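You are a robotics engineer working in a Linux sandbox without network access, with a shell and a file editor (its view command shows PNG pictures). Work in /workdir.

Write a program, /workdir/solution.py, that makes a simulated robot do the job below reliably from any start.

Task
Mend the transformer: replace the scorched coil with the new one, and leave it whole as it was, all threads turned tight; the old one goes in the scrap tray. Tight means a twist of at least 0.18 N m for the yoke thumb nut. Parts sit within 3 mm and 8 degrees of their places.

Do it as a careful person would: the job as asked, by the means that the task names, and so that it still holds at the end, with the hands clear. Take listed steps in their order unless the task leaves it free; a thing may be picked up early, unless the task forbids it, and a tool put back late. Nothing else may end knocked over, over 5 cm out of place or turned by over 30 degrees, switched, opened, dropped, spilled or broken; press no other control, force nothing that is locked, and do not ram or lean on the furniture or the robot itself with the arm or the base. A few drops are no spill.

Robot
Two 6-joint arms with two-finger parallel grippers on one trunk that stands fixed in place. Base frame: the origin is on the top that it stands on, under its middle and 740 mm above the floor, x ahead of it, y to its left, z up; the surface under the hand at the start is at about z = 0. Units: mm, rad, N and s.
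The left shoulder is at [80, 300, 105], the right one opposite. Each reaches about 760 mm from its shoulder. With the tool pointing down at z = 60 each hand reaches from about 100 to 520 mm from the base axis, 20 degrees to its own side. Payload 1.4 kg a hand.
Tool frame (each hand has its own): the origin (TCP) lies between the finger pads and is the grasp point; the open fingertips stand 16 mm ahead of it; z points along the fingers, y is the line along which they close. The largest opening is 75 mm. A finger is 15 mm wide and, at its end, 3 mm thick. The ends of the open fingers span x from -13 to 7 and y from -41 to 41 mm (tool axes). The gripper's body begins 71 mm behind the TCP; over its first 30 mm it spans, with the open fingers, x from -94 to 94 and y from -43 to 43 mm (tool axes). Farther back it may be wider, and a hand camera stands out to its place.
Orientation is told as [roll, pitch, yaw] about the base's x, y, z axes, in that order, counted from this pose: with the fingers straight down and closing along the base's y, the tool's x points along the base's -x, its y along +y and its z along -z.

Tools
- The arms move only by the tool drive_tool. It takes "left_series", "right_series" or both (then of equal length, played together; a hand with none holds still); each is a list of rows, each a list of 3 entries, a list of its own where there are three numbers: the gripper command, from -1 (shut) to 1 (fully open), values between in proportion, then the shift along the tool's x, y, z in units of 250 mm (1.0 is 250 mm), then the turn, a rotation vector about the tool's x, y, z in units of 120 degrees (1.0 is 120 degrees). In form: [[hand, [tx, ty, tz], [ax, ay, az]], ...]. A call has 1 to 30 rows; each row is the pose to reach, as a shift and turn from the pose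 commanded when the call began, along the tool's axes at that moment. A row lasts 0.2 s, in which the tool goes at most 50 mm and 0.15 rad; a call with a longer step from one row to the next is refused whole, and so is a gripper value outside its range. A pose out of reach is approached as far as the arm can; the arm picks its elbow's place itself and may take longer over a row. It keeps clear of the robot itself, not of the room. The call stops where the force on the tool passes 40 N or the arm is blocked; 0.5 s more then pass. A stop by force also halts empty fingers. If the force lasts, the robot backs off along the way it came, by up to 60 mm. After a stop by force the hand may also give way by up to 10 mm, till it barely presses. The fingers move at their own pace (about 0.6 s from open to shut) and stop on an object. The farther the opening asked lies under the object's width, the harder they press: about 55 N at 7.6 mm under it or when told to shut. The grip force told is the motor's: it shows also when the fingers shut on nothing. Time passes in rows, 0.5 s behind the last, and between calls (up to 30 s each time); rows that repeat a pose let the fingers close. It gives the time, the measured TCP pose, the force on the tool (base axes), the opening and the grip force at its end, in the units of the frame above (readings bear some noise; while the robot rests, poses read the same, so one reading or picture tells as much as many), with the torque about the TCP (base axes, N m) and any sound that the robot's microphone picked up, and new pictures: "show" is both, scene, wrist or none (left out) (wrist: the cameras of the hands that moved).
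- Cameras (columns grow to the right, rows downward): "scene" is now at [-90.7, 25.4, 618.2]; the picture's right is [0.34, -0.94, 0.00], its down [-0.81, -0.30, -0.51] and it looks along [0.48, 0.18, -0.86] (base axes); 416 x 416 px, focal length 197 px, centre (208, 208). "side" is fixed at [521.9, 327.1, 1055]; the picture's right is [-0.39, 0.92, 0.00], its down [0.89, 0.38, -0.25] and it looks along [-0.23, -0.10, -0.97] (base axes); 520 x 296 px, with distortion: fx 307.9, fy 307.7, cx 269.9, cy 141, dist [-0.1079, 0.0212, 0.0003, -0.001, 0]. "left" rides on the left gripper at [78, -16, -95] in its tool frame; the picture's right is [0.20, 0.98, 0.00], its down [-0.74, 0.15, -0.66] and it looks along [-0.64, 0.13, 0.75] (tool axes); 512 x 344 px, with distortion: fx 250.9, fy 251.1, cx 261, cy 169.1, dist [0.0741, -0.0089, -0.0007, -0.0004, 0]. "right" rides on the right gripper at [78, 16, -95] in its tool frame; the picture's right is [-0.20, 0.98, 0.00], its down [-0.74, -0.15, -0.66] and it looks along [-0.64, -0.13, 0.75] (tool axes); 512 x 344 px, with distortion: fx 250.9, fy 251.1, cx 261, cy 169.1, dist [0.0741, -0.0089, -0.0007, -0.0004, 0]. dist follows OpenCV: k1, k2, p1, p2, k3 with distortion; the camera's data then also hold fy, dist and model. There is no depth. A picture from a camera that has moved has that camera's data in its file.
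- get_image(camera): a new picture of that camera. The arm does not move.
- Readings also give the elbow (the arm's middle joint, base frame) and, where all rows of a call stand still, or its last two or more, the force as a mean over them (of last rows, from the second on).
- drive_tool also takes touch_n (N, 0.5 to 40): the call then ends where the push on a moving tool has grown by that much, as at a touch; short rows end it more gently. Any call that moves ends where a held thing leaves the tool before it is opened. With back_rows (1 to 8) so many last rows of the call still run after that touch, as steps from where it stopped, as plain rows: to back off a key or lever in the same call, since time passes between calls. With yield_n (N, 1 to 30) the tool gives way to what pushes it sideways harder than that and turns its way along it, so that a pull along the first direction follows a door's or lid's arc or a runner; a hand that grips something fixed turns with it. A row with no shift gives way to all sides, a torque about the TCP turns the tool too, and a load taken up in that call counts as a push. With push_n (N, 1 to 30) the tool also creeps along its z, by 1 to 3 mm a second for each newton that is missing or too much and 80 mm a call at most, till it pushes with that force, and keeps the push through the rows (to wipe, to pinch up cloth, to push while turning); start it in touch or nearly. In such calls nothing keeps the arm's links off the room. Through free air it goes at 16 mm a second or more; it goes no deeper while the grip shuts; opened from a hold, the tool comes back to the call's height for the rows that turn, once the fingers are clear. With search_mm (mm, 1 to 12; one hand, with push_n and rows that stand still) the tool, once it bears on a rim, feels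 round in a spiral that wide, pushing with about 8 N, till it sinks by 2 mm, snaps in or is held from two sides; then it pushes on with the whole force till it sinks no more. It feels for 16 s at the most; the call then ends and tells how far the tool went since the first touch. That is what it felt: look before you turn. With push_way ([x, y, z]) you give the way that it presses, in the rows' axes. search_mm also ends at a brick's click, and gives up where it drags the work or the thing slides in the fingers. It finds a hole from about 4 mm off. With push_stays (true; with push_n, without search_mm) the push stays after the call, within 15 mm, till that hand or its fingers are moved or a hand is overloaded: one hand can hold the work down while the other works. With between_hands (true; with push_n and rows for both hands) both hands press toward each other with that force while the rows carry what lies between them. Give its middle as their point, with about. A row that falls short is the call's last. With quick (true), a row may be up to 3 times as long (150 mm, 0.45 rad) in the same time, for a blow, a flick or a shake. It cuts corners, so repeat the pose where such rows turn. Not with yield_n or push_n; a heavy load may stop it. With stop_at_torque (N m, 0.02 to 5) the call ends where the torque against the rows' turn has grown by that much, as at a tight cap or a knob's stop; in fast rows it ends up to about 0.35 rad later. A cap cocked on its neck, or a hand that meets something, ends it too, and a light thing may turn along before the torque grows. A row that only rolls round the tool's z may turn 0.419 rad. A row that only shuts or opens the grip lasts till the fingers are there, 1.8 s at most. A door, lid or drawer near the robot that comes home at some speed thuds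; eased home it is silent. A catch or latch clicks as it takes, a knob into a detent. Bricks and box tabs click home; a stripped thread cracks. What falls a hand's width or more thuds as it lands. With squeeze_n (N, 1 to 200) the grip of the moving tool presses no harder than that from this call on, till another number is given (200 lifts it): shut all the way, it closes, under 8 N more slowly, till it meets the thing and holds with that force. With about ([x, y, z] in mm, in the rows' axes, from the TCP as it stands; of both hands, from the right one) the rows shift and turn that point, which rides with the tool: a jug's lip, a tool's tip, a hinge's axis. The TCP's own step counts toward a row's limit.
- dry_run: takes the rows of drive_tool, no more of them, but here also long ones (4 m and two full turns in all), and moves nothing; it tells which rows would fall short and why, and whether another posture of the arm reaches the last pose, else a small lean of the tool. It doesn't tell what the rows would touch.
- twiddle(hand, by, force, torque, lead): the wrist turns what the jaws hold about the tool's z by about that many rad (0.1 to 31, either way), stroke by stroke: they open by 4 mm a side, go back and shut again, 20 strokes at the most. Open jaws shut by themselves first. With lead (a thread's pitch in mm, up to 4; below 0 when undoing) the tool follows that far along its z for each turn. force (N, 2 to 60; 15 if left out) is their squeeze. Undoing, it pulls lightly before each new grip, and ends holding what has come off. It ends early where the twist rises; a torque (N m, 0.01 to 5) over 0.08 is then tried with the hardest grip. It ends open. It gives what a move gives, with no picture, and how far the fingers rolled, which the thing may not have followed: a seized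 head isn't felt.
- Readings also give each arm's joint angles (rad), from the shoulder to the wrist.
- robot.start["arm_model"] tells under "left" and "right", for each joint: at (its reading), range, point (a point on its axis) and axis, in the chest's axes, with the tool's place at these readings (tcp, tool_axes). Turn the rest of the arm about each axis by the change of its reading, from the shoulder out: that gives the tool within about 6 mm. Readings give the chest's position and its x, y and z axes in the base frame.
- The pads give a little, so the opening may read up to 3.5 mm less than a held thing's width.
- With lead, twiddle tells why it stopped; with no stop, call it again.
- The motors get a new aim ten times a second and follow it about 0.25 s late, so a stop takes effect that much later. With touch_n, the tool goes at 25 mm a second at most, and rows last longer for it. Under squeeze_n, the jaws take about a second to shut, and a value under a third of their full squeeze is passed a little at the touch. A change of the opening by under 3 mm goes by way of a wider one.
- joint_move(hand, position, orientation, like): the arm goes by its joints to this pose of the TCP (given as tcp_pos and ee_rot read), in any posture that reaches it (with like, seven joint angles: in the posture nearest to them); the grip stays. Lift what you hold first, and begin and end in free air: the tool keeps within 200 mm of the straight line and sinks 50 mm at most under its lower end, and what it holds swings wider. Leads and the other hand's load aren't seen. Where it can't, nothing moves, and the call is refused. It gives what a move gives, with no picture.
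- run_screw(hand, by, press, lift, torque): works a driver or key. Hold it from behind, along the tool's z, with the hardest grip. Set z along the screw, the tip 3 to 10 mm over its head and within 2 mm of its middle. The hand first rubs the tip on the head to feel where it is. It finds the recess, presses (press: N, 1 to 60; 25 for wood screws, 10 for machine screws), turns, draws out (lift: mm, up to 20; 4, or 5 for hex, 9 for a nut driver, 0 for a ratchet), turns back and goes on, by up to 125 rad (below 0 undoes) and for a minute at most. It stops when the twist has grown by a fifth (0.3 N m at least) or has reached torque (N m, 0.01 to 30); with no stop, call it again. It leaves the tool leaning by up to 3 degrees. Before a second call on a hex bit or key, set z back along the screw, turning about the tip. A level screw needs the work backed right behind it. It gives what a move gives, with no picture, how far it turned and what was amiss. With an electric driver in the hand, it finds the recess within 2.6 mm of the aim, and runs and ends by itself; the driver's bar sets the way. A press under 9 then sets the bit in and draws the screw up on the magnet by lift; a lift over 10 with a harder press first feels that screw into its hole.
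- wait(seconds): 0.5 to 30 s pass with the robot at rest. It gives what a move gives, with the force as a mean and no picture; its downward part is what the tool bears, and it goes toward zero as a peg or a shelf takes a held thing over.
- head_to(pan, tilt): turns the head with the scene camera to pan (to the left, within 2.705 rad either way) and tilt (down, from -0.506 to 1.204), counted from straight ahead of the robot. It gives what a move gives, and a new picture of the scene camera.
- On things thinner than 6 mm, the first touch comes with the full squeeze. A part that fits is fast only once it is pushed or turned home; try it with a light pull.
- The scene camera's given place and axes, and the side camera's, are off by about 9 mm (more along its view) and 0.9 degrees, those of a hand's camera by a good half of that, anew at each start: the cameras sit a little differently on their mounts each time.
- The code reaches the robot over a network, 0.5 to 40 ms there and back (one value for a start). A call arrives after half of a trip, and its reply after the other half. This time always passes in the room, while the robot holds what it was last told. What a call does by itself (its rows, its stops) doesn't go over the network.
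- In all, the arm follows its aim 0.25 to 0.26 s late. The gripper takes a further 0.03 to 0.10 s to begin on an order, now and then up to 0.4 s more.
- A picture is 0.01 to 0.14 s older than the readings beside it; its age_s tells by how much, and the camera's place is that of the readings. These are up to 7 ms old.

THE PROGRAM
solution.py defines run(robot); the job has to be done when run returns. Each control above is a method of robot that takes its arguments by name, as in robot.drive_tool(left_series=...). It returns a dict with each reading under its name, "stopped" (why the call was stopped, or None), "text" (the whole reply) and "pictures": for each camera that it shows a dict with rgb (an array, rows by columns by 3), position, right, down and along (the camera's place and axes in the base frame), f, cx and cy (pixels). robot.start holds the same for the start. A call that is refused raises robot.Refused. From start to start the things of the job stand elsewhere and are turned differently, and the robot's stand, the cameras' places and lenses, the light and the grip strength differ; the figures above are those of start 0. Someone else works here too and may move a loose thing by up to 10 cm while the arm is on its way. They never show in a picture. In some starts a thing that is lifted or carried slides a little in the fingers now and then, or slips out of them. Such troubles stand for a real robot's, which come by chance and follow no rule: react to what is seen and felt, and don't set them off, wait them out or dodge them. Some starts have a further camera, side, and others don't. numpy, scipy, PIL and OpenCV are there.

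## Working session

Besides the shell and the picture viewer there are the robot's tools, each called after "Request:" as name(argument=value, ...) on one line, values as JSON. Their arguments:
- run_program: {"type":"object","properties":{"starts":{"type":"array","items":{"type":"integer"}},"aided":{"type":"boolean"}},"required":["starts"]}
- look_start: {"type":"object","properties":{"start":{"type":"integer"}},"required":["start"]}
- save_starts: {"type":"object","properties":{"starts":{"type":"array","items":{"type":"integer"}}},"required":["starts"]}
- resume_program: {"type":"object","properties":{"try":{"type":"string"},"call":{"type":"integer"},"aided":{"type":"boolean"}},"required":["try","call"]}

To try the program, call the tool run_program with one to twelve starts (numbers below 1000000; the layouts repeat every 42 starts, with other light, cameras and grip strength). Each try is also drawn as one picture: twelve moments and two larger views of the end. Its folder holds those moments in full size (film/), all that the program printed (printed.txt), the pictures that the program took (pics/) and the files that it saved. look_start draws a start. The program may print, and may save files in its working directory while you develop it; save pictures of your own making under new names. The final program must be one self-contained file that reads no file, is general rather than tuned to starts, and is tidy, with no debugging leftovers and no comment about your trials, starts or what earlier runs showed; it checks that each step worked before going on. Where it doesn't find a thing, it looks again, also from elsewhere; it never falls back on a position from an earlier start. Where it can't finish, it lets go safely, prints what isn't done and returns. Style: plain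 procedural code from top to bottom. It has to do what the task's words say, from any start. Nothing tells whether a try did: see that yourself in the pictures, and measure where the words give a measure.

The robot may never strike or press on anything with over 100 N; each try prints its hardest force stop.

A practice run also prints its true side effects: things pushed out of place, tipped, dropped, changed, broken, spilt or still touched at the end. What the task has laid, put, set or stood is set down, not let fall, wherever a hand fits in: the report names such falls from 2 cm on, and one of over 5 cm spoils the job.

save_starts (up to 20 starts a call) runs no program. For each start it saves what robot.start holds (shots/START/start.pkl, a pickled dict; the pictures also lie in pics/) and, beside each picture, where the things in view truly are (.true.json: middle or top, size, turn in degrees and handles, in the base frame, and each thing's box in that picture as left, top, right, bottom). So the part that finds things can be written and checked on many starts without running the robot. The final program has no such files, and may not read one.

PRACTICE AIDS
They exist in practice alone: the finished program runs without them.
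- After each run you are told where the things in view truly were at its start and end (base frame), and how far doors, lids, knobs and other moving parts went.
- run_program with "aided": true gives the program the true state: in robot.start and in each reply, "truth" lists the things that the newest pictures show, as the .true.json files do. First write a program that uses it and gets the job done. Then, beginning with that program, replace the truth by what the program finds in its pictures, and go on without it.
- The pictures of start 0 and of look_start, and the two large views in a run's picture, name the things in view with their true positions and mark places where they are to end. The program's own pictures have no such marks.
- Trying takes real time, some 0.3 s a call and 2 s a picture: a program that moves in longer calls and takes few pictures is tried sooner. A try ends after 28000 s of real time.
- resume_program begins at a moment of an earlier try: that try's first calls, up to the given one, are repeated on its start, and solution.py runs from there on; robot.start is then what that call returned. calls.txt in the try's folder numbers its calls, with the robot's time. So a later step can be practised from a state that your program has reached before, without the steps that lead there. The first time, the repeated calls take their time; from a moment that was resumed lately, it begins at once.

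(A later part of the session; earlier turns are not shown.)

```bash
cd /workdir && cat src/a_*.py src/b_*.py src/c_*.py
```

```text
from functools import lru_cache

import cv2
import numpy as np
from numpy.linalg import inv, norm
from scipy.linalg import block_diag
from scipy.spatial import ConvexHull
from scipy.spatial.transform import Rotation

UP = np.array([0.0, 0.0, 1.0])
DOWN_AXES = np.diag([-1.0, 1.0, -1.0])
RANDOM = np.random.default_rng(0)


class Setback(Exception):
    """A step didn't work."""


# ---------------------------------------------------------------- poses (4 x 4 matrices, mm)

def pose(place=(0, 0, 0), axes=np.eye(3)):
    m = np.eye(4)
    m[:3, :3], m[:3, 3] = axes, place
    return m


def turn(vector):
    return cv2.Rodrigues(np.array(vector, float))[0]


def turn_of(axes):
    return Rotation.from_matrix(axes).as_rotvec()


def twist(six):
    return pose(six[:3], turn(six[3:]))


def twist_of(m):
    return np.r_[m[:3, 3], turn_of(m[:3, :3])]


def adjoint(m):
    """Changes twists from the axes of the pose `m` to the axes in which `m` is given."""
    return np.block([[m[:3, :3], np.cross(m[:3, 3], m[:3, :3].T).T], [np.zeros((3, 3)), m[:3, :3]]])


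def flat(x, y, z=0.0, yaw=0.0):
    return pose((x, y, z), turn(UP * yaw))


def yaw_of(m):
    return np.arctan2(m[1, 0] - m[0, 1], m[0, 0] + m[1, 1])


def lean_of(m):
    return np.arccos(np.clip(m[2, 2], -1, 1))


def carry(m, points):
    return points @ m[:3, :3].T + m[:3, 3]


def lifted(place, height):
    return pose(UP * height) @ place


def apart(one, other):
    return norm(one[:2, 3] - other[:2, 3])


def heading(angle):
    return np.array([np.cos(angle), np.sin(angle), 0.0])


def wrap(angle, period=2 * np.pi):
    return (angle + period / 2) % period - period / 2


# ---------------------------------------------------------------- shapes, built from convex solids

# The paints that pictures are sorted into. METAL stands for iron or steel.
BENCH, PLATE, BRASS, RED, BLUE, BROWN, COPPER, IRON, STEEL, FINGER, HOLE, OTHER, METAL = range(13)


def solid(corners, paint, step=2.5):
    """A convex solid: its face planes, and points along its edges with the two faces that meet there."""
    corners = np.array(corners, float)
    hull = ConvexHull(corners)
    edges = []
    for i, beside in enumerate(hull.neighbors):
        for k, j in enumerate(beside):
            one, other = hull.equations[i, :3], hull.equations[j, :3]
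            a, b = corners[np.delete(hull.simplices[i], k)]
            if i < j and one @ other < 0.9999 and norm(b - a) > 0.3:
                count = max(1, round(norm(b - a) / step))
                edges += [np.r_[a + (b - a) * (n + 0.5) / count, (b - a) / norm(b - a), one, other]
                          for n in range(count)]
    return np.unique(hull.equations.round(5), axis=0), np.array(edges), paint


def box(x, y, half_x, half_y, low, high, paint, step=2.5):
    return solid([(x + i * half_x, y + j * half_y, z) for i in (-1, 1) for j in (-1, 1) for z in (low, high)],
                 paint, step)


def drum(x, y, rings, paint, sides):
    """A round solid, given by the radius and height of its rings."""
    return solid([heading(2 * np.pi * k / sides) * radius / np.cos(np.pi / sides) ** (2 / 3) + (x, y, z)
                  for k in range(sides) for radius, z in rings], paint, 2.0)


def disc(x, y, radius, z, paint=HOLE):
    return drum(x, y, [(radius, z), (radius, z + 0.1)], paint, 12)


def moved(solids, m):
    axes = m[:3, :3]
    return [(np.c_[planes[:, :3] @ axes.T, planes[:, 3] - planes[:, :3] @ axes.T @ m[:3, 3]],
             np.c_[carry(m, edges[:, :3]), edges[:, 3:] @ np.kron(np.eye(3), axes.T)], paint)
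            for planes, edges, paint in solids]


def shape(solids, dots=()):
    edges = np.vstack([s[1] for s in solids])
    return {"planes": np.vstack([s[0] for s in solids]),
            "first": np.cumsum([0] + [len(s[0]) for s in solids[:-1]]),
            "edges": edges, "dots": np.array(dots, float), "size": edges[:, :3].max(0),
            "owner": np.concatenate([np.full(len(s[1]), i) for i, s in enumerate(solids)]),
            "paints": np.array([s[2] for s in solids])}


def lowest(body, place):
    return carry(place, body["edges"][:, :3])[:, 2].min()


def clearance(bodies, points):
    """About how far each point is from the nearest of these shapes, given with their places."""
    least = np.full(len(points), np.inf)
    for body, place in bodies:
        heights = body["planes"][:, :3] @ carry(inv(place), points).T + body["planes"][:, 3:]
        least = np.minimum(least, np.maximum.reduceat(heights, body["first"]).min(0))
    return least
# Each paint's brightness, redness and blueness relative to the bench: middle and spread.
PAINT_TONES = [((-0.05, 0.0, 0.0), (0.25, 0.035, 0.03)),
               ((-0.56, 0.14, 0.19), (0.27, 0.05, 0.06)),
               ((-0.45, 0.36, -0.6), (0.4, 0.1, 0.17)),
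               ((-0.8, 1.15, 0.04), (0.35, 0.25, 0.1)),
               ((-0.65, -0.28, 0.72), (0.35, 0.2, 0.17)),
               ((-1.22, 0.31, 0.04), (0.35, 0.07, 0.06)),
               ((-0.85, 0.7, -0.4), (0.35, 0.17, 0.2)),
               ((-1.0, 0.13, 0.06), (0.3, 0.08, 0.05)),
               ((-0.12, 0.19, 0.09), (0.35, 0.045, 0.04)),
               ((-1.17, 0.13, 0.04), (0.25, 0.055, 0.04)),
               ((-1.85, 0.3, -0.1), (0.5, 0.2, 0.35)),
               ((-0.5, 0.3, 0.1), (0.9, 0.6, 0.6))]

# The transformer's own axes: x along its plate toward the scorched coil, z up from the bench.
STUD_X, STUD_TOP, LEG_X, LEG_TOP, COIL_SEAT, STRAP_TOP = 88.0, 114.0, 39.0, 79.0, 33.0, 103.0
PLATE_TOP, COIL_HEIGHT, NUT_HEIGHT, YOKE_HEIGHT, TRAY_FLOOR = 8.3, 44.0, 16.0, 24.0, 4.0
PITCH, THREAD = 1.0, 6.0  # a nut's rise in one turn, and the rise at which it leaves the thread
LEAD = PITCH / (2 * np.pi)

# A finger from its tip back: z, its near and far x, its inner and outer y beyond half the opening.
FINGER_RINGS = [(13.8, 6.7, -3.8, -0.15, 2.45), (4, 7.4, -12.8, -0.2, 3.8), (-13.3, 7.3, -27.4, 0.4, 6.9),
                (-32, 8, -44, 1.5, 13.9), (-43, 8, -66, 1.5, 19.6), (-50.5, 8, -96, 1.5, 23.5),
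                (-62, 8, -96, 2.5, 24.5)]


def coil_solids(paint):
    top = COIL_HEIGHT
    winding = [(i * a, j * b, z) for a, b in ((23, 17), (17, 23)) for i in (-1, 1) for j in (-1, 1)
               for z in (2, top - 2)]
    return [box(0, 0, 25, 25, 0, 2, paint), box(0, 0, 25, 25, top - 2, top, paint), solid(winding, OTHER, 30),
            box(0, 0, 15.5, 15.5, top, top + 0.1, HOLE), box(0, 0, 15.5, 15.5, -0.1, 0, HOLE)]


def nut_solids():
    head = [(12.3, 4.5), (13, 5.2), (13, NUT_HEIGHT - 0.7), (12.3, NUT_HEIGHT)]
    return [drum(0, 0, head, BRASS, 24), drum(0, 0, [(7, 0), (7, 4.5)], BRASS, 12),
            disc(0, 0, 3.3, NUT_HEIGHT), disc(0, 0, 3.3, -0.1)]


def yoke_solids(rest):
    """The yoke's steel strap is bright only where it faces up; its upright faces mirror the bench."""
    low, top = YOKE_HEIGHT - 4, YOKE_HEIGHT
    strap = {"upright": [box(0, 0, 100, 11.9, top - 0.4, top, STEEL), box(0, 0, 100, 11.9, low, top - 0.4, OTHER, 30)],
             "on its side": [box(0, y, 100, 0.2, low, top, METAL) for y in (-11.7, 11.7)]
             + [box(0, 0, 100, 11.5, low, top, BENCH, 30)],
             "upside down": [box(0, 0, 100, 11.9, low, low + 0.4, METAL), box(0, 0, 100, 11.9, low + 0.4, top, OTHER, 30)]}
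    return strap[rest] + [box(0, 0, 53.2, 14, 0, low, IRON if rest == "upright" else METAL)]


def tray_solids():
    return ([box(0, 0, 75, 60, 0, TRAY_FLOOR, RED)] + [box(x, 0, 2.5, 60, 0, 40, RED) for x in (-72.5, 72.5)]
            + [box(0, y, 75, 2.5, 0, 40, RED) for y in (-57.5, 57.5)])


def core_solids():
    solids = [box(0, 0, 109.3, 54.8, 0, PLATE_TOP, PLATE, 3.5), box(0, 0, 58, 25, PLATE_TOP, COIL_SEAT, OTHER, 30)]
    for side, paint in ((-1, RED), (1, BLUE)):
        solids += [disc(side * LEG_X, -40, 7, PLATE_TOP, paint),
                   drum(side * STUD_X, 0, [(3, PLATE_TOP), (3, STUD_TOP)], OTHER, 8),
                   box(side * LEG_X, 0, 13.8, 13.8, COIL_SEAT, LEG_TOP, IRON)]
    return solids + moved(coil_solids(RED), pose((-LEG_X, 0, COIL_SEAT)))


def finger_solids(gap, grow=0.0):
    """The fingers and their racks in the tool frame; grown, they serve as a mask."""
    solids = []
    for side in (-1, 1):
        rings = [[(x, side * (gap / 2 + y), z + grow) for x in (near + grow, far - grow)
                  for y in (inner - grow, outer + grow)] for z, near, far, inner, outer in FINGER_RINGS]
        solids += [solid(rings[k] + rings[k + 1], OTHER if grow or k > 2 else FINGER, 1.5) for k in range(6)]
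    return solids + [box(-13, gap / 2 - 8, 17 + grow, 33 + grow, -75, -61 + grow, OTHER, 30),
                     box(-13, 0, 14, 50, -90, -68 + grow, OTHER, 30)]


@lru_cache
def fingers(gap, grow=0.0):
    return shape(finger_solids(gap, grow))


@lru_cache
def gripper(gap):
    """The whole hand: the fingers, the body, the wrist, and the camera on its boom."""
    return shape(finger_solids(gap) + [box(-43, 0, 51, 43, -90, -62, OTHER), box(-44, 0, 30, 30, -190, -90, OTHER),
                                       box(25, 0, 45, 20, -115, -103, OTHER), box(81, 0, 17, 38, -122, -85, OTHER)])


# paints, mark, spot: the colours by which a thing is spotted, their middle and their rough radius; turns: in how
# many positions it looks the same; rests: the rolls about its x at which it may lie after a fall; sway: whether it
# is also sought at slants between those; width, grip: what the fingers span, and the height of the grasp point;
# middle: the height about which it is gripped when it lies askew; seat: its place on the transformer; entry: how
# far above that it meets the leg or the studs.
COIL = {"mark": (0, 0, 38), "spot": 18, "turns": 4, "rests": (0, np.pi / 2), "sway": 1, "width": 50, "grip": 36,
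        "middle": 22, "seat": pose((LEG_X, 0, COIL_SEAT)), "entry": LEG_TOP - COIL_SEAT}
NUT = {"solids": nut_solids(), "paints": [BRASS], "mark": (0, 0, 13), "spot": 9, "turns": 12,
       "rests": (0, 0.7, np.pi / 2, 2.6, np.pi), "sway": 0, "width": 26, "grip": 20, "middle": 10,
       "thread": THREAD, "entry": STUD_TOP - STRAP_TOP - THREAD}
YOKE = {"solids": yoke_solids("upright"), "toppled": [shape(yoke_solids(rest)) for rest in ("on its side", "upside down")],
        "dots": [(x, 0, YOKE_HEIGHT + 1) for x in (-30, 30)], "paints": [METAL], "mark": (0, 0, 20), "spot": 35,
        "turns": 2, "rests": (0, np.pi / 2, np.pi), "sway": 1, "width": 28, "grip": 21, "middle": 12,
        "seat": pose((0, 0, LEG_TOP)), "entry": STUD_TOP - STRAP_TOP + 4}
THINGS = {"transformer": {"solids": core_solids(), "paints": [RED], "mark": (-LEG_X, 0, 60), "spot": 18, "turns": 1},
          "tray": {"solids": tray_solids(), "paints": [RED], "mark": (0, 0, 20), "spot": 40, "turns": 2},
          "first nut": {**NUT, "seat": pose((STUD_X, 0, STRAP_TOP))},
          "second nut": {**NUT, "seat": pose((-STUD_X, 0, STRAP_TOP))},
          "yoke": YOKE,
          "old coil": {**COIL, "solids": coil_solids(BROWN), "paints": [BROWN]},
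          "new coil": {**COIL, "solids": coil_solids(BLUE), "paints": [BLUE]}}


def make_things():
    """The things of the job. A part has a "place" of its own, or a "rise" and a "play" on the transformer."""
    things = {name: {**thing, "name": name, "body": shape(thing["solids"], thing.get("dots", ())), "place": None,
                     "missing": False, "fallen": False, "tight": False, "rise": None, "play": np.eye(4)}
              for name, thing in THINGS.items()}
    for name in ("first nut", "second nut", "yoke", "old coil"):
        things[name]["rise"] = 0.0
    return things


def mounted(thing):
    return thing["rise"] is not None


def on_core(part):
    return part["seat"] @ lifted(part["play"], part["rise"])


def looks(thing, place):
    """A thing's shape as it looks at this pose."""
    rest = 0 if place is None else round(lean_of(place) / (np.pi / 2))
    return thing["toppled"][rest - 1] if rest and "toppled" in thing else thing["body"]


def body_of(things, thing, without=None):
    """A thing's shape; the transformer's includes the parts that are on it."""
    if thing["name"] != "transformer":
        return looks(thing, thing["place"])
    solids = thing["solids"] + [one for part in things.values() if mounted(part) and part is not without
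                                for one in moved(part["solids"], on_core(part))]
    return shape([one for one in solids if one[2] != HOLE])


def place_of(things, thing):
    return things["transformer"]["place"] @ on_core(thing) if mounted(thing) else thing["place"]


def surroundings(things, without=None):
    """The shapes and places of the things that are known to stand on the bench."""
    return [(body_of(things, thing, without), thing["place"]) for thing in things.values()
            if thing["place"] is not None and not thing["missing"] and thing is not without]


def rolled(part, roll):
    """Turns a part about the line along its x through its middle."""
    return pose(UP * part["middle"], turn((roll, 0, 0))) @ pose(-UP * part["middle"])


def lying(part, roll):
    """A part's pose when it lies on the bench at this roll, its middle over the origin."""
    return lifted(rolled(part, roll), -lowest(part["body"], rolled(part, roll)))


def turnings(place, count):
    return [place @ flat(0, 0, 0, 2 * np.pi * k / count) for k in range(count)]


def settled(thing, place):
    """A seen pose, levelled unless the thing lies askew; then the one that looks the same and has its x most level."""
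    if thing["turns"] == 4 and lean_of(place) > np.pi / 2:
        place = place @ rolled(thing, np.pi)
    if not thing["fallen"] or lean_of(place) * thing["body"]["size"][0] < 2.5:
        return flat(*place[:3, 3], yaw_of(place))
    return min(turnings(place, 180 if "thread" in thing else thing["turns"]), key=lambda turned: abs(turned[2, 0]))
```

```bash
cd /workdir && cat src/d_*.py src/e_*.py
```

```text
# ---------------------------------------------------------------- pictures

def project(view, points):
    """Pixels of points given in the camera's axes."""
    depth = np.maximum(points[..., 2], 1.0)
    x, y = points[..., 0] / depth, points[..., 1] / depth
    k1, k2, p1, p2, k3 = view["dist"]
    r = np.minimum(x * x + y * y, 2.5)
    gain = 1 + r * (k1 + r * (k2 + r * k3))
    return np.stack([view["cx"] + view["f"] * (x * gain + 2 * p1 * x * y + p2 * (r + 2 * x * x)),
                     view["cy"] + view["fy"] * (y * gain + 2 * p2 * x * y + p1 * (r + 2 * y * y))], -1)


def within(view, pixels, rim=0):
    height, width = view["rgb"].shape[:2]
    return np.all((pixels >= rim) & (pixels <= np.array([width, height]) - 1 - rim), axis=-1)


def read(image, pixels):
    pixels = pixels.astype(np.float32)
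    return cv2.remap(image, pixels[..., 0], pixels[..., 1], cv2.INTER_LINEAR, borderMode=cv2.BORDER_REPLICATE)


def tones(rgb):
    """Each pixel's brightness, redness and blueness, as logarithms relative to the green bench."""
    log = np.log(cv2.GaussianBlur(rgb, (0, 0), 0.7) + 8)
    tone = np.stack([log.mean(2), log[..., 0] - log[..., 1], log[..., 2] - log[..., 1]], -1)
    bench = np.array([4.85, -0.29, -0.15])
    for spread in (2.0, 1.3, 1.0):
        near = np.all(np.abs(tone - bench) < np.array([0.4, 0.08, 0.06]) * spread, -1) & (tone[..., 1] < -0.14)
        if near.sum() > 1500:
            bench = np.median(tone[near], 0)
    return (tone - bench).astype(np.float32)


def camera_pose(picture):
    axes = np.array([picture[k] for k in ("right", "down", "along")]).T
    return pose(picture["position"], Rotation.from_matrix(axes).as_matrix())


def make_view(picture):
    """A picture with its lens, its camera's pose and, for each paint, how well each pixel matches it."""
    rgb = picture["rgb"].astype(np.float32)
    tone = tones(rgb)
    likely = np.zeros((METAL + 1,) + rgb.shape[:2], np.float32)
    for paint, (middle, spread) in enumerate(PAINT_TONES):
        off = (((tone - np.float32(middle)) / np.float32(spread)) ** 2).sum(-1)
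        likely[paint] = (1 + off / 8) ** -5.5 / np.prod(spread)
    likely /= likely.sum(0)
    likely[METAL] = likely[IRON] + likely[STEEL]
    return {"rgb": rgb, "paint": likely, "camera": camera_pose(picture),
            "f": picture["f"], "fy": picture.get("fy", picture["f"]), "cx": picture["cx"], "cy": picture["cy"],
            "dist": np.array(picture.get("dist", np.zeros(5)), float)}


# ---------------------------------------------------------------- fitting a shape's outline to a picture

def cast(body, seen, rays):
    """How far along each ray (camera's axes) a shape at the pose `seen` is hit, and which of its solids."""
    normals = (body["planes"][:, :3] @ seen[:3, :3].T).astype(np.float32)
    height = (body["planes"][:, 3] - normals @ seen[:3, 3]).astype(np.float32)
    slope = normals @ rays.T.astype(np.float32)
    slope[np.abs(slope) < 1e-6] = 1e-6
    reach = -height[:, None] / slope
    enter = np.maximum.reduceat(np.where(slope < 0, reach, 0), body["first"])
    leave = np.minimum.reduceat(np.where(slope > 0, reach, np.inf), body["first"])
    enter[enter >= leave] = np.inf
    return enter.min(0), enter.argmin(0)


def outline(view, body, seen, others):
    """The shape's visible outline: points, a way outward from each, and the paints inside and outside."""
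    points, along, one, other = (body["edges"][:, k:k + 3] for k in (0, 3, 6, 9))
    look = points - inv(seen)[:3, 3]
    ahead = carry(seen, points)
    keep = ((one * look).sum(1) * (other * look).sum(1) < 0) & (ahead[:, 2] > 20)
    keep &= within(view, project(view, ahead), 4) & (norm(ahead[:, :2], axis=1) < 1.5 * ahead[:, 2])
    points, ahead, owner = points[keep], ahead[keep], body["owner"][keep]
    outward = np.cross(along[keep], look[keep])
    outward *= (np.sign((outward * (one + other)[keep]).sum(1)) / norm(outward, axis=1))[:, None]
    outward *= ahead[:, 2:] / view["f"]
    rays = np.vstack([carry(seen, points + outward * k) for k in (-2.0, -0.3, 0.8, 2.0)])
    depth, hit = cast(body, seen, rays)
    paint = np.where(np.isfinite(depth), body["paints"][hit], BENCH)
    for other_body, other_seen in others:
        other_depth, other_hit = cast(other_body, other_seen, rays)
        nearer = other_depth < depth
        paint[nearer], depth[nearer], hit[nearer] = other_body["paints"][other_hit[nearer]], other_depth[nearer], -1
    paint, hit, depth = paint.reshape(4, -1), hit.reshape(4, -1), depth.reshape(4, -1)
    keep = (hit[1] == owner) & np.isfinite(depth[1]) & (depth[2] > 0.98)
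    keep &= (paint[0] == paint[1]) & (paint[2] == paint[3]) & (paint[1] != paint[2])
    keep &= (paint[1] != OTHER) & (paint[2] != OTHER)
    return points[keep], outward[keep], paint[1][keep], paint[2][keep]


def contrast(maps, inner, outer, at_inner, at_outer):
    """From -1 to 1: how well the pixels on the two sides of outline points have the paints expected."""
    height, width = maps.shape[1:]

    def lead(pixels):
        x = np.clip(np.rint(pixels[..., 0]).astype(int), 0, width - 1)
        y = np.clip(np.rint(pixels[..., 1]).astype(int), 0, height - 1)
        return maps[inner, y, x] - maps[outer, y, x]
    return (lead(at_inner) - lead(at_outer)) / 2


def rough_fit(view, body, seen, others, spread, levels=(6.0, 4.0, 2.5, 1.5), tries=500):
    """Search poses round `seen`; the columns of `spread` are its likely errors (twists in the shape's axes)."""
    guess, middle, width = seen, np.zeros(spread.shape[1]), np.eye(spread.shape[1])
    for blur in levels:
        maps = np.array([cv2.GaussianBlur(m, (0, 0), blur * 0.7) for m in view["paint"]])
        points, outward, inner, outer = outline(view, body, seen, others)
        if len(points) < 12:
            break
        pick = RANDOM.permutation(len(points))[:220]
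        points, outward, inner, outer = points[pick], outward[pick], inner[pick], outer[pick]
        sides = np.vstack([points - outward * (1 + blur / 2), points + outward * (1 + blur / 2)])
        for _ in range(3):
            draws = middle + RANDOM.normal(size=(tries, len(middle))) @ width.T
            moves = draws @ spread.T
            turned = sides @ Rotation.from_rotvec(moves[:, 3:]).as_matrix().transpose(0, 2, 1)
            pixels = project(view, carry(guess, turned + moves[:, None, :3]))
            match = contrast(maps, inner, outer, pixels[:, :len(points)], pixels[:, len(points):]).mean(1)
            best = draws[np.argsort(0.002 * (draws ** 2).sum(1) - match)[:tries // 16]]
            middle = best.mean(0)
            width = np.linalg.cholesky(np.cov(best.T) * 1.4 + width @ width.T * 0.08)
        seen = guess @ twist(spread @ middle)
    return seen


def measure_edges(view, body, seen, others, reach):
    """For each outline point: the offset of the picture's edge (px), its weight, and its change with a twist."""
    points, outward, inner, outer = outline(view, body, seen, others)
    if len(points) < 8:
        return np.zeros(0), np.zeros(0), np.zeros((0, 6))
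    pixels = project(view, carry(seen, points))
    slope = np.stack([project(view, carry(seen, points + 0.01 * e)) - pixels for e in np.eye(3)], 1) / 0.01
    along = np.einsum("nk,nkp->np", np.cross(outward, points - inv(seen)[:3, 3]), slope)
    normal = along[:, ::-1] * (1, -1) / norm(along, axis=1)[:, None]
    normal *= np.sign((np.einsum("nk,nkp->np", outward, slope) * normal).sum(1))[:, None]
    steps = np.arange(-reach - 1.5, reach + 1.6, 0.5)
    line = pixels[:, None] + normal[:, None] * steps[None, :, None]
    beside = normal[:, None, ::-1] * (1, -1)
    colours = sum(read(view["rgb"], line + beside * k) for k in (-1, 0, 1)) / 3
    steep = norm(colours[:, 4:] - colours[:, :-4], axis=2)
    line, steps = line[:, 3:-3], steps[3:-3]
    before, here, after = steep[:, :-2], steep[:, 1:-1], steep[:, 2:]
    fits = contrast(view["paint"], inner[:, None], outer[:, None], line - 2.5 * normal[:, None],
                    line + 2.5 * normal[:, None])
    merit = np.where((here >= before) & (here > after), here / (here + 25) * np.clip(fits + 0.15, 0, 0.8), 0)
    rows, best = np.arange(len(points)), (merit * np.exp(-(steps / reach) ** 2)).argmax(1)
    before, here, after = before[rows, best], here[rows, best], after[rows, best]
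    offset = steps[best] + 0.25 * np.clip((before - after) / np.minimum(before - 2 * here + after, -1e-3), -1, 1)
    shift = np.einsum("nkp,np->nk", slope, normal)
    return offset, merit[rows, best] / 0.6, np.c_[shift, np.cross(points, shift)]


def measure_dots(view, body, seen, others, reach):
    """The same for the dark dots on a shape's top, which are sought along its x. Their offsets count in 6 px."""
    offset, merit, change = [], [], []
    window = np.mgrid[-2 * reach - 4:2 * reach + 4.1:0.25, -5:5.1:0.25, 0:1][..., 0].transpose(1, 2, 0)
    for dot in body["dots"]:
        ahead, pixels = carry(seen, dot), project(view, carry(seen, dot + window))
        hidden = any(cast(*other, ahead[None])[0] < 0.99 for other in others + [(body, seen)])
        if hidden or not within(view, pixels).all():
            continue
        patch = cv2.GaussianBlur(np.log(read(view["rgb"], pixels).mean(2) + 8), (0, 0), 4)
        xx, yy, xy = (cv2.Sobel(patch, -1, *order)[16:-16, 14:-14] for order in ((2, 0), (0, 2), (1, 1)))
        darkness = 4 * np.sqrt(np.maximum(xx * yy - xy ** 2, 0)) * (xx > 0)
        pixel = project(view, ahead)
        slope = np.array([project(view, carry(seen, dot + 0.01 * e)) - pixel for e in np.eye(3)]).T / 0.06
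        offset += list((pixels[16:-16, 14:-14].reshape(-1, 2)[darkness.argmax()] - pixel) / 6)
        merit += [250 * (darkness.max() > 0.04)] * 2
        change += list(np.c_[slope, np.cross(dot, slope)])
    return np.array(offset), np.array(merit), np.reshape(change, (-1, 6))


def fine_fit(view, body, seen, others, spread, guess=None, reaches=(5, 4, 3, 2, 2)):
    """Refine a pose on the picture's edges. Gives it, the share of the outline found, and its information."""
    guess = seen if guess is None else guess
    amount = np.linalg.pinv(spread) @ twist_of(inv(guess) @ seen)
    for reach in reaches:
        edges = measure_edges(view, body, seen, others, reach)
        if not len(edges[0]):
            return seen, 0.0, np.zeros((6, 6))
        offset, merit, change = map(np.concatenate, zip(edges, measure_dots(view, body, seen, others, reach)))
        step, slope = np.zeros(len(amount)), change @ spread
        for _ in range(4):
            miss = offset - slope @ step
            weight = 0.6 * merit / (1 + (miss / (0.3 * reach)) ** 2) ** 2
            step = np.linalg.solve(slope.T * weight @ slope + np.eye(len(step)), slope.T * weight @ offset - amount)
        amount = amount + step
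        seen = guess @ twist(spread @ amount)
    found = np.mean(np.minimum(merit * 3, 1) * (np.abs(miss) < 1.0))
    return seen, found, change.T * weight @ change


def match(view, body, seen, others):
    """From 0 to 1: how well the picture has the shape's paints where they would show, and the bench round them."""
    ahead = carry(seen, body["edges"][::5, :3])
    ways = ahead[:, :2] / np.maximum(ahead[:, 2:], 20)
    steps = np.linspace(-0.12, 1.12, 26)
    rays = np.stack(np.meshgrid(steps, steps), -1).reshape(-1, 2) * np.ptp(ways, axis=0) + ways.min(0)
    rays = np.c_[rays, np.ones(len(rays))]
    depth, hit = cast(body, seen, rays)
    paint, pixels = np.where(np.isfinite(depth), body["paints"][hit], BENCH), project(view, rays)
    shown = within(view, pixels) & (norm(rays, axis=1) < 1.8)
    for other_body, other_seen in others:
        shown &= cast(other_body, other_seen, rays)[0] >= depth
    if shown[paint != BENCH].sum() < 0.45 * (paint != BENCH).sum():
        return 0.0
    shown &= (paint != OTHER) & (paint != HOLE)
    paint, (x, y) = paint[shown], np.rint(pixels[shown]).astype(int).T
    counts, likely = np.bincount(paint, minlength=1), np.bincount(paint, view["paint"][paint, y, x], minlength=1)
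    weights = np.minimum(counts, 40) / max(1, np.minimum(counts, 40).sum())
    return np.exp(weights @ np.log(likely / np.maximum(counts, 1) + 0.03)) if len(paint) > 40 else 0.0


# ---------------------------------------------------------------- the arms

JOINTS = [0, 1, 3, 4, 5, 6]
TRAIL = np.array([4, 6, 8, 5, 3, 6]) / 1000  # how far friction makes each joint trail its command, rad
SAFE_HEIGHT = 138.0
WRIST = np.array([-44.0, 0.0, -135.0])
# The outermost points of the open hand, in tool axes: fingertips, fingers, their bases and the camera.
HAND = np.array([(x, side * y, z) for side in (-1, 1) for x, y, z in (
    (7, 42, 16), (-13, 42, 16), (-35, 52, -20), (8, 62, -50), (-45, 62, -50), (-96, 62, -50), (-94, 20, -62),
    (55, 20, -103), (98, 30, -85))], float)


def make_arms(robot):
    left, right = make_arm(robot, "left"), make_arm(robot, "right")
    left["mate"], right["mate"] = right, left
    return [left, right]


def make_arm(robot, name):
    """An arm's model and state. "pose" is where the tool truly is, "aim" its command as the robot reckons."""
    start = robot.start
    model, chest = start["arm_model"][name], np.array(start["chest position"])
    axes = np.array(model["axis"])[JOINTS]
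    arm = {"robot": robot, "name": name, "range": np.array(model["range"])[JOINTS],
           "at": np.array(model["at"])[JOINTS], "points": np.array(model["point"])[JOINTS] + chest,
           "axes": axes / norm(axes, axis=1)[:, None],
           "tool": pose(model["tcp"] + chest, Rotation.from_matrix(np.array(model["tool_axes"]).T).as_matrix()),
           "offset": np.zeros(6), "sag": np.zeros(6), "grip": 1.0, "load": None, "views": [], "tried": [],
           "mate": None, "in_the_way": False,
           "landmark": None, "anchor": None, "doubt": np.diag(np.square([0.01, 0.015, 0.015, 0.03, 0.03, 0.04])),
           "crowding": np.zeros(CELLS.shape[:3], np.float32)}
    take_reading(arm, start)
    arm["aim"] = arm["read"]
    arm["mount"] = inv(arm["read"]) @ camera_pose(start["pictures"][name])
    arm["base"] = arm["points"][0] * (1, 1, 0)
    return arm


def forward(arm, joints):
    """The tool's pose at these joint angles, and how it moves with each of them."""
    m, points, axes = np.eye(4), [], []
    for point, axis, angle in zip(arm["points"], arm["axes"], joints - arm["at"]):
        points.append(carry(m, point))
        axes.append(m[:3, :3] @ axis)
        spin = turn(axis * angle)
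        m = m @ pose(point - spin @ point, spin)
    m = m @ arm["tool"]
    return m, np.c_[np.cross(axes, m[:3, 3] - points), axes].T


def solve(arm, target, joints):
    """The joint angles near `joints` that come closest to this pose, and by how much they miss it."""
    for _ in range(20):
        m, slope = forward(arm, joints)
        miss = np.r_[target[:3, 3] - m[:3, 3], 200 * cv2.Rodrigues(target[:3, :3] @ m[:3, :3].T)[0][:, 0]]
        if norm(miss) < 0.02:
            break
        slope[3:] *= 200
        step = np.linalg.solve(slope.T @ slope + 10 * np.eye(6), slope.T @ miss)
        joints = joints + step * min(1, 0.5 / np.abs(step).max())
    return joints, norm(miss)


def azimuth(arm, place):
    way = place[:3, 3] - arm["base"]
    return np.arctan2(way[1], way[0])


def radius(arm, place):
    return norm(place[:2, 3] - arm["base"][:2])


def posture(arm, target):
    """The joint readings, elbow up, at which the tool truly has this pose, and their room to the joints' ends."""
    way = azimuth(arm, target)
    roll = wrap(yaw_of(target[:3, :3] @ DOWN_AXES) - way) * -np.sign(arm["axes"][5] @ arm["tool"][:3, 2])
    joints, miss = solve(arm, target, np.array([way * arm["axes"][0, 2], 0.3, 1.3, 1.3, 1.57, roll]))
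    joints = joints - arm["offset"]
    room = min(np.min(joints - arm["range"][:, 0]), np.min(arm["range"][:, 1] - joints), 2.6 - joints[2])
    return joints, room if miss < 0.1 else -1.0


def in_reach(arm, *targets):
    return all(posture(arm, target)[1] > 0.03 for target in targets)


def take_reading(arm, reply):
    name = arm["name"]
    axes = Rotation.from_euler("xyz", reply[name + "_ee_rot"]).as_matrix() @ DOWN_AXES
    arm["read"] = pose(reply[name + "_tcp_pos"], axes)
    arm["joints"] = solve(arm, arm["read"], np.array(reply[name + "_joint angles"])[JOINTS])[0]
    arm["pose"] = forward(arm, arm["joints"] + arm["offset"])[0]
    arm["force"], arm["torque"] = np.array(reply[name + "_contact_force"]), np.array(reply[name + "_torque"])
    arm["gap"], arm["stopped"] = reply[name + "_finger_gap"], reply.get("stopped")
    arm["elbow"] = np.array(reply[name + "_elbow"])
    if "commanded pose is now" in reply["text"]:
        arm["aim"] = arm["read"]


def drive(arm, aims, gap=None, show="none", **options):
    """Play a row for each of these commanded poses."""
    if gap is not None:
        arm["grip"] = gap / 37.5 - 1
    steps = [twist_of(inv(arm["aim"]) @ aim) for aim in aims]
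    rows = [[arm["grip"], (step[:3] / 250).tolist(), (step[3:] / (2 * np.pi / 3)).tolist()] for step in steps]
    try:
        reply = arm["robot"].drive_tool(**{arm["name"] + "_series": rows}, show=show, **options)
    except arm["robot"].Refused as refusal:
        raise Setback(f"a move was refused: {refusal}") from refusal
    arm["aim"] = aims[-1]
    take_reading(arm, reply)
    if arm["load"] and arm["gap"] < arm["load"]["thing"]["width"] - 10:
        load, arm["load"] = arm["load"], None
        load["thing"].update(place=arm["pose"] @ load["in_hand"], missing=True, fallen=True)
        arm["sag"] = load["sag"]
        raise Setback(f"the {load['thing']['name']} slipped out of the fingers")
    return reply


def set_gap(arm, gap):
    drive(arm, [arm["aim"]], min(gap, 75))


def lead(arm, postures):
    """Commands for a run of joint readings, each joint led by as much as it is going to trail."""
    last, way, aims = arm["joints"], np.zeros(6), []
    for joints in postures:
        way = np.clip(way + (joints - last) / 0.003, -1, 1)
        command = np.clip(joints + arm["sag"] + TRAIL * way, arm["range"][:, 0] + 0.003, arm["range"][:, 1] - 0.003)
        aims.append(forward(arm, command)[0])
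        last = joints
    return aims


def between(one, other, share):
    return one @ twist(twist_of(inv(one) @ other) * share)


def row_count(one, other, step, spin):
    way = twist_of(inv(one) @ other)
    return max(1, int(np.ceil(max(norm(way[:3]) / step, norm(way[3:]) / spin))))


def follow(arm, postures, rest=1, free=True):
    """Run through these joint readings. In free air, learn from where the arm ends how much it sags."""
    aims, last = [], arm["aim"]
    for aim in lead(arm, postures):
        count = row_count(last, aim, 48, 0.145)
        aims += [between(last, aim, (k + 1) / count) for k in range(count)]
        last = aim
    aims += [last] * rest
    for first in range(0, len(aims), 30):
        text = drive(arm, aims[first:first + 30])["text"]
        if arm["stopped"]:
            raise Setback(f"the {arm['name']} arm was stopped: {arm['stopped']}")
    short = norm((forward(arm, postures[-1])[0] - arm["read"])[:3, 3])
    if "would meet" in text and short > 5:
        arm["mate"]["in_the_way"] = "other arm" in text
        raise Setback(f"the robot is in the way of its {arm['name']} arm")
    if free and norm(arm["force"]) > 15 and short > 10:
        raise Setback(f"the {arm['name']} arm has met something")
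    if free:
        arm["sag"] = np.clip(arm["sag"] + 0.4 * np.clip(postures[-1] - arm["joints"], -0.03, 0.03), -0.05, 0.05)


def gripping(height, yaw, tilt=0.0):
    """The tool's pose on an upright thing, its pads upright too; `tilt` points the fingers forward."""
    return pose(UP * (height + 2 * tilt), turn(UP * yaw) @ DOWN_AXES @ turn((0, -tilt, 0)))


def backed(hand, length):
    """The tool's pose drawn back along its fingers."""
    return hand @ pose(-UP * length)


def leaned(arm, place, lean):
    """The same pose with the fingers leaning away from the arm's base."""
    return pose(place[:3, 3], turn(heading(azimuth(arm, place) - np.pi / 2) * lean) @ place[:3, :3])


def eased(arm, place):
    """The same pose, leaned as little as it takes to bring it into reach."""
    for lean in np.arange(0, 0.9, 0.015):
        if posture(arm, leaned(arm, place, lean))[1] > 0.015:
            return leaned(arm, place, lean)
    return place


def move(arm, target, step=10.0, free=True):
    """Go straight to a true pose."""
    count = max(2, row_count(arm["pose"], target, step, 0.1))
    postures = [posture(arm, eased(arm, between(arm["pose"], target, (k + 1) / count)))[0] for k in range(count)]
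    if np.abs(np.diff([arm["joints"]] + postures, axis=0)).max() > 0.6:
        raise Setback(f"the {arm['name']} arm has no straight way to its goal")
    follow(arm, postures, free=free)


def touch_down(arm, target, press=5.0, farthest=20.0):
    """Lower the hand till something bears it, with about `press` N; `target` is where that is expected."""
    depth = press
    move(arm, lifted(target, -depth), 5, free=False)
    while arm["pose"][2, 3] - target[2, 3] + depth < press - 1 and depth < farthest:
        depth += 3
        move(arm, lifted(target, -depth), 5, free=False)


def relax(arm):
    """Command the pose that the arm has, so that it presses on nothing."""
    follow(arm, [arm["joints"]], rest=0, free=False)


# ---------------------------------------------------------------- keeping clear of the room

CELL, LEVEL = 10.0, 30.0
CELLS = np.mgrid[0:300:LEVEL, -300:900:CELL, -900:900:CELL].transpose(1, 2, 3, 0)[..., [1, 2, 0]]


def update_map(arm, things):
    """How crowded the space is with unknown things, from 0 to 1. What the camera has seen the bench through is
    free, and so is all above it."""
    free = (norm(CELLS[..., :2] - arm["base"][:2], axis=-1) < 150) & (CELLS[..., 2] > 60)
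    for view in arm["views"]:
        ahead = carry(inv(view["camera"]), CELLS)
        pixels = project(view, ahead)
        shown = within(view, pixels) & (norm(ahead[..., :2], axis=-1) < 1.5 * ahead[..., 2])
        bench = cv2.erode(cv2.blur(view["paint"][BENCH], (3, 3)), np.ones((3, 3))) > 0.6
        free[shown] |= bench[tuple(np.rint(pixels[shown]).astype(int).T[::-1])]
    free = np.logical_or.accumulate(free)
    homes = [(thing["body"], thing["home"]) for thing in things.values() if "home" in thing]
    for body, place in surroundings(things) + homes:
        over = np.all(np.abs(carry(inv(place), CELLS[0])[..., :2]) < body["size"][:2] + 8, axis=-1)
        free[:, over] = True
    mate = arm["mate"]
    wrist = carry(mate["pose"], WRIST)
    for point in np.vstack([np.linspace(mate["elbow"], end, 7) for end in (mate["base"], wrist)] + [carry(mate["pose"], HAND)]):
        free &= ((CELLS - point) ** 2).sum(-1) > 55 ** 2
    arm["crowding"] = np.array([0.7 * cv2.GaussianBlur(level, (0, 0), 1.5) + 0.3 * cv2.GaussianBlur(level, (0, 0), 4.5)
                                for level in np.float32(~free)])


def crowding(arm, points):
    cells = ((points - CELLS[0, 0, 0] + (CELL / 2, CELL / 2, -10)) / (CELL, CELL, LEVEL)).astype(int)[:, [2, 0, 1]]
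    return arm["crowding"][tuple(np.clip(cells, 0, np.array(CELLS.shape[:3]) - 1).T)]


def hand_points(arm, hand):
    """The outermost points of the hand and of the wrist's housing, with the tool at this pose."""
    wrist = pose(carry(hand, WRIST))
    outward = heading(azimuth(arm, wrist))
    return np.vstack([carry(hand, HAND), wrist[:3, 3] + outward * 60, wrist[:3, 3] + outward * 95])


def underside(arm, hand):
    """The height of the lowest point of the hand and its load."""
    load, low = arm["load"], carry(hand, HAND)[:, 2].min()
    return min(low, lowest(load["thing"]["body"], hand @ load["in_hand"])) if load else low


def aloft(arm, place, farthest=np.inf):
    """A pose above `place` that is clear of the things on the bench, leaned and drawn in as far as that takes."""
    for lean in np.arange(0, 0.9, 0.05):
        drawn_in = max(0, radius(arm, place) - farthest, 400 * (lean - 0.4))
        above = leaned(arm, pose(-heading(azimuth(arm, place)) * drawn_in) @ place, lean)
        above = lifted(above, max(0, SAFE_HEIGHT - underside(arm, above)))
        if in_reach(arm, above):
            break
    return above


def route(arm, stations):
    """Joint readings that lead through these poses."""
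    postures, joints, place = [], arm["joints"], arm["pose"]
    for station in stations:
        goal = posture(arm, station)[0]
        count = max(row_count(place, station, 35, 0.13), int(np.abs(goal - joints).max() / 0.13) + 1)
        postures += [joints + (goal - joints) * (k + 1) / count for k in range(count)]
        joints, place = goal, station
    return postures


def travel(arm, target):
    """Go up, round the arm's base as far drawn in as the room asks, and down to a true pose."""
    def cost(postures):
        hands = [forward(arm, joints + arm["offset"])[0] for joints in postures]
        return 0.02 * len(hands) + np.sum([crowding(arm, hand_points(arm, hand)).sum() ** 2 for hand in hands])

    if posture(arm, target)[1] < -0.3:
        raise Setback(f"the {arm['name']} arm doesn't reach its goal")
    up, down, routes = [aloft(arm, arm["pose"])], [aloft(arm, target)], []
    for farthest in (None, 300, 220, 140):
        detour = [aloft(arm, place, farthest) for place in (arm["pose"], target)] if farthest else []
        routes.append(route(arm, [station for station in up + detour + down if in_reach(arm, station)] + [target]))
    follow(arm, min(routes, key=cost), rest=2)
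```

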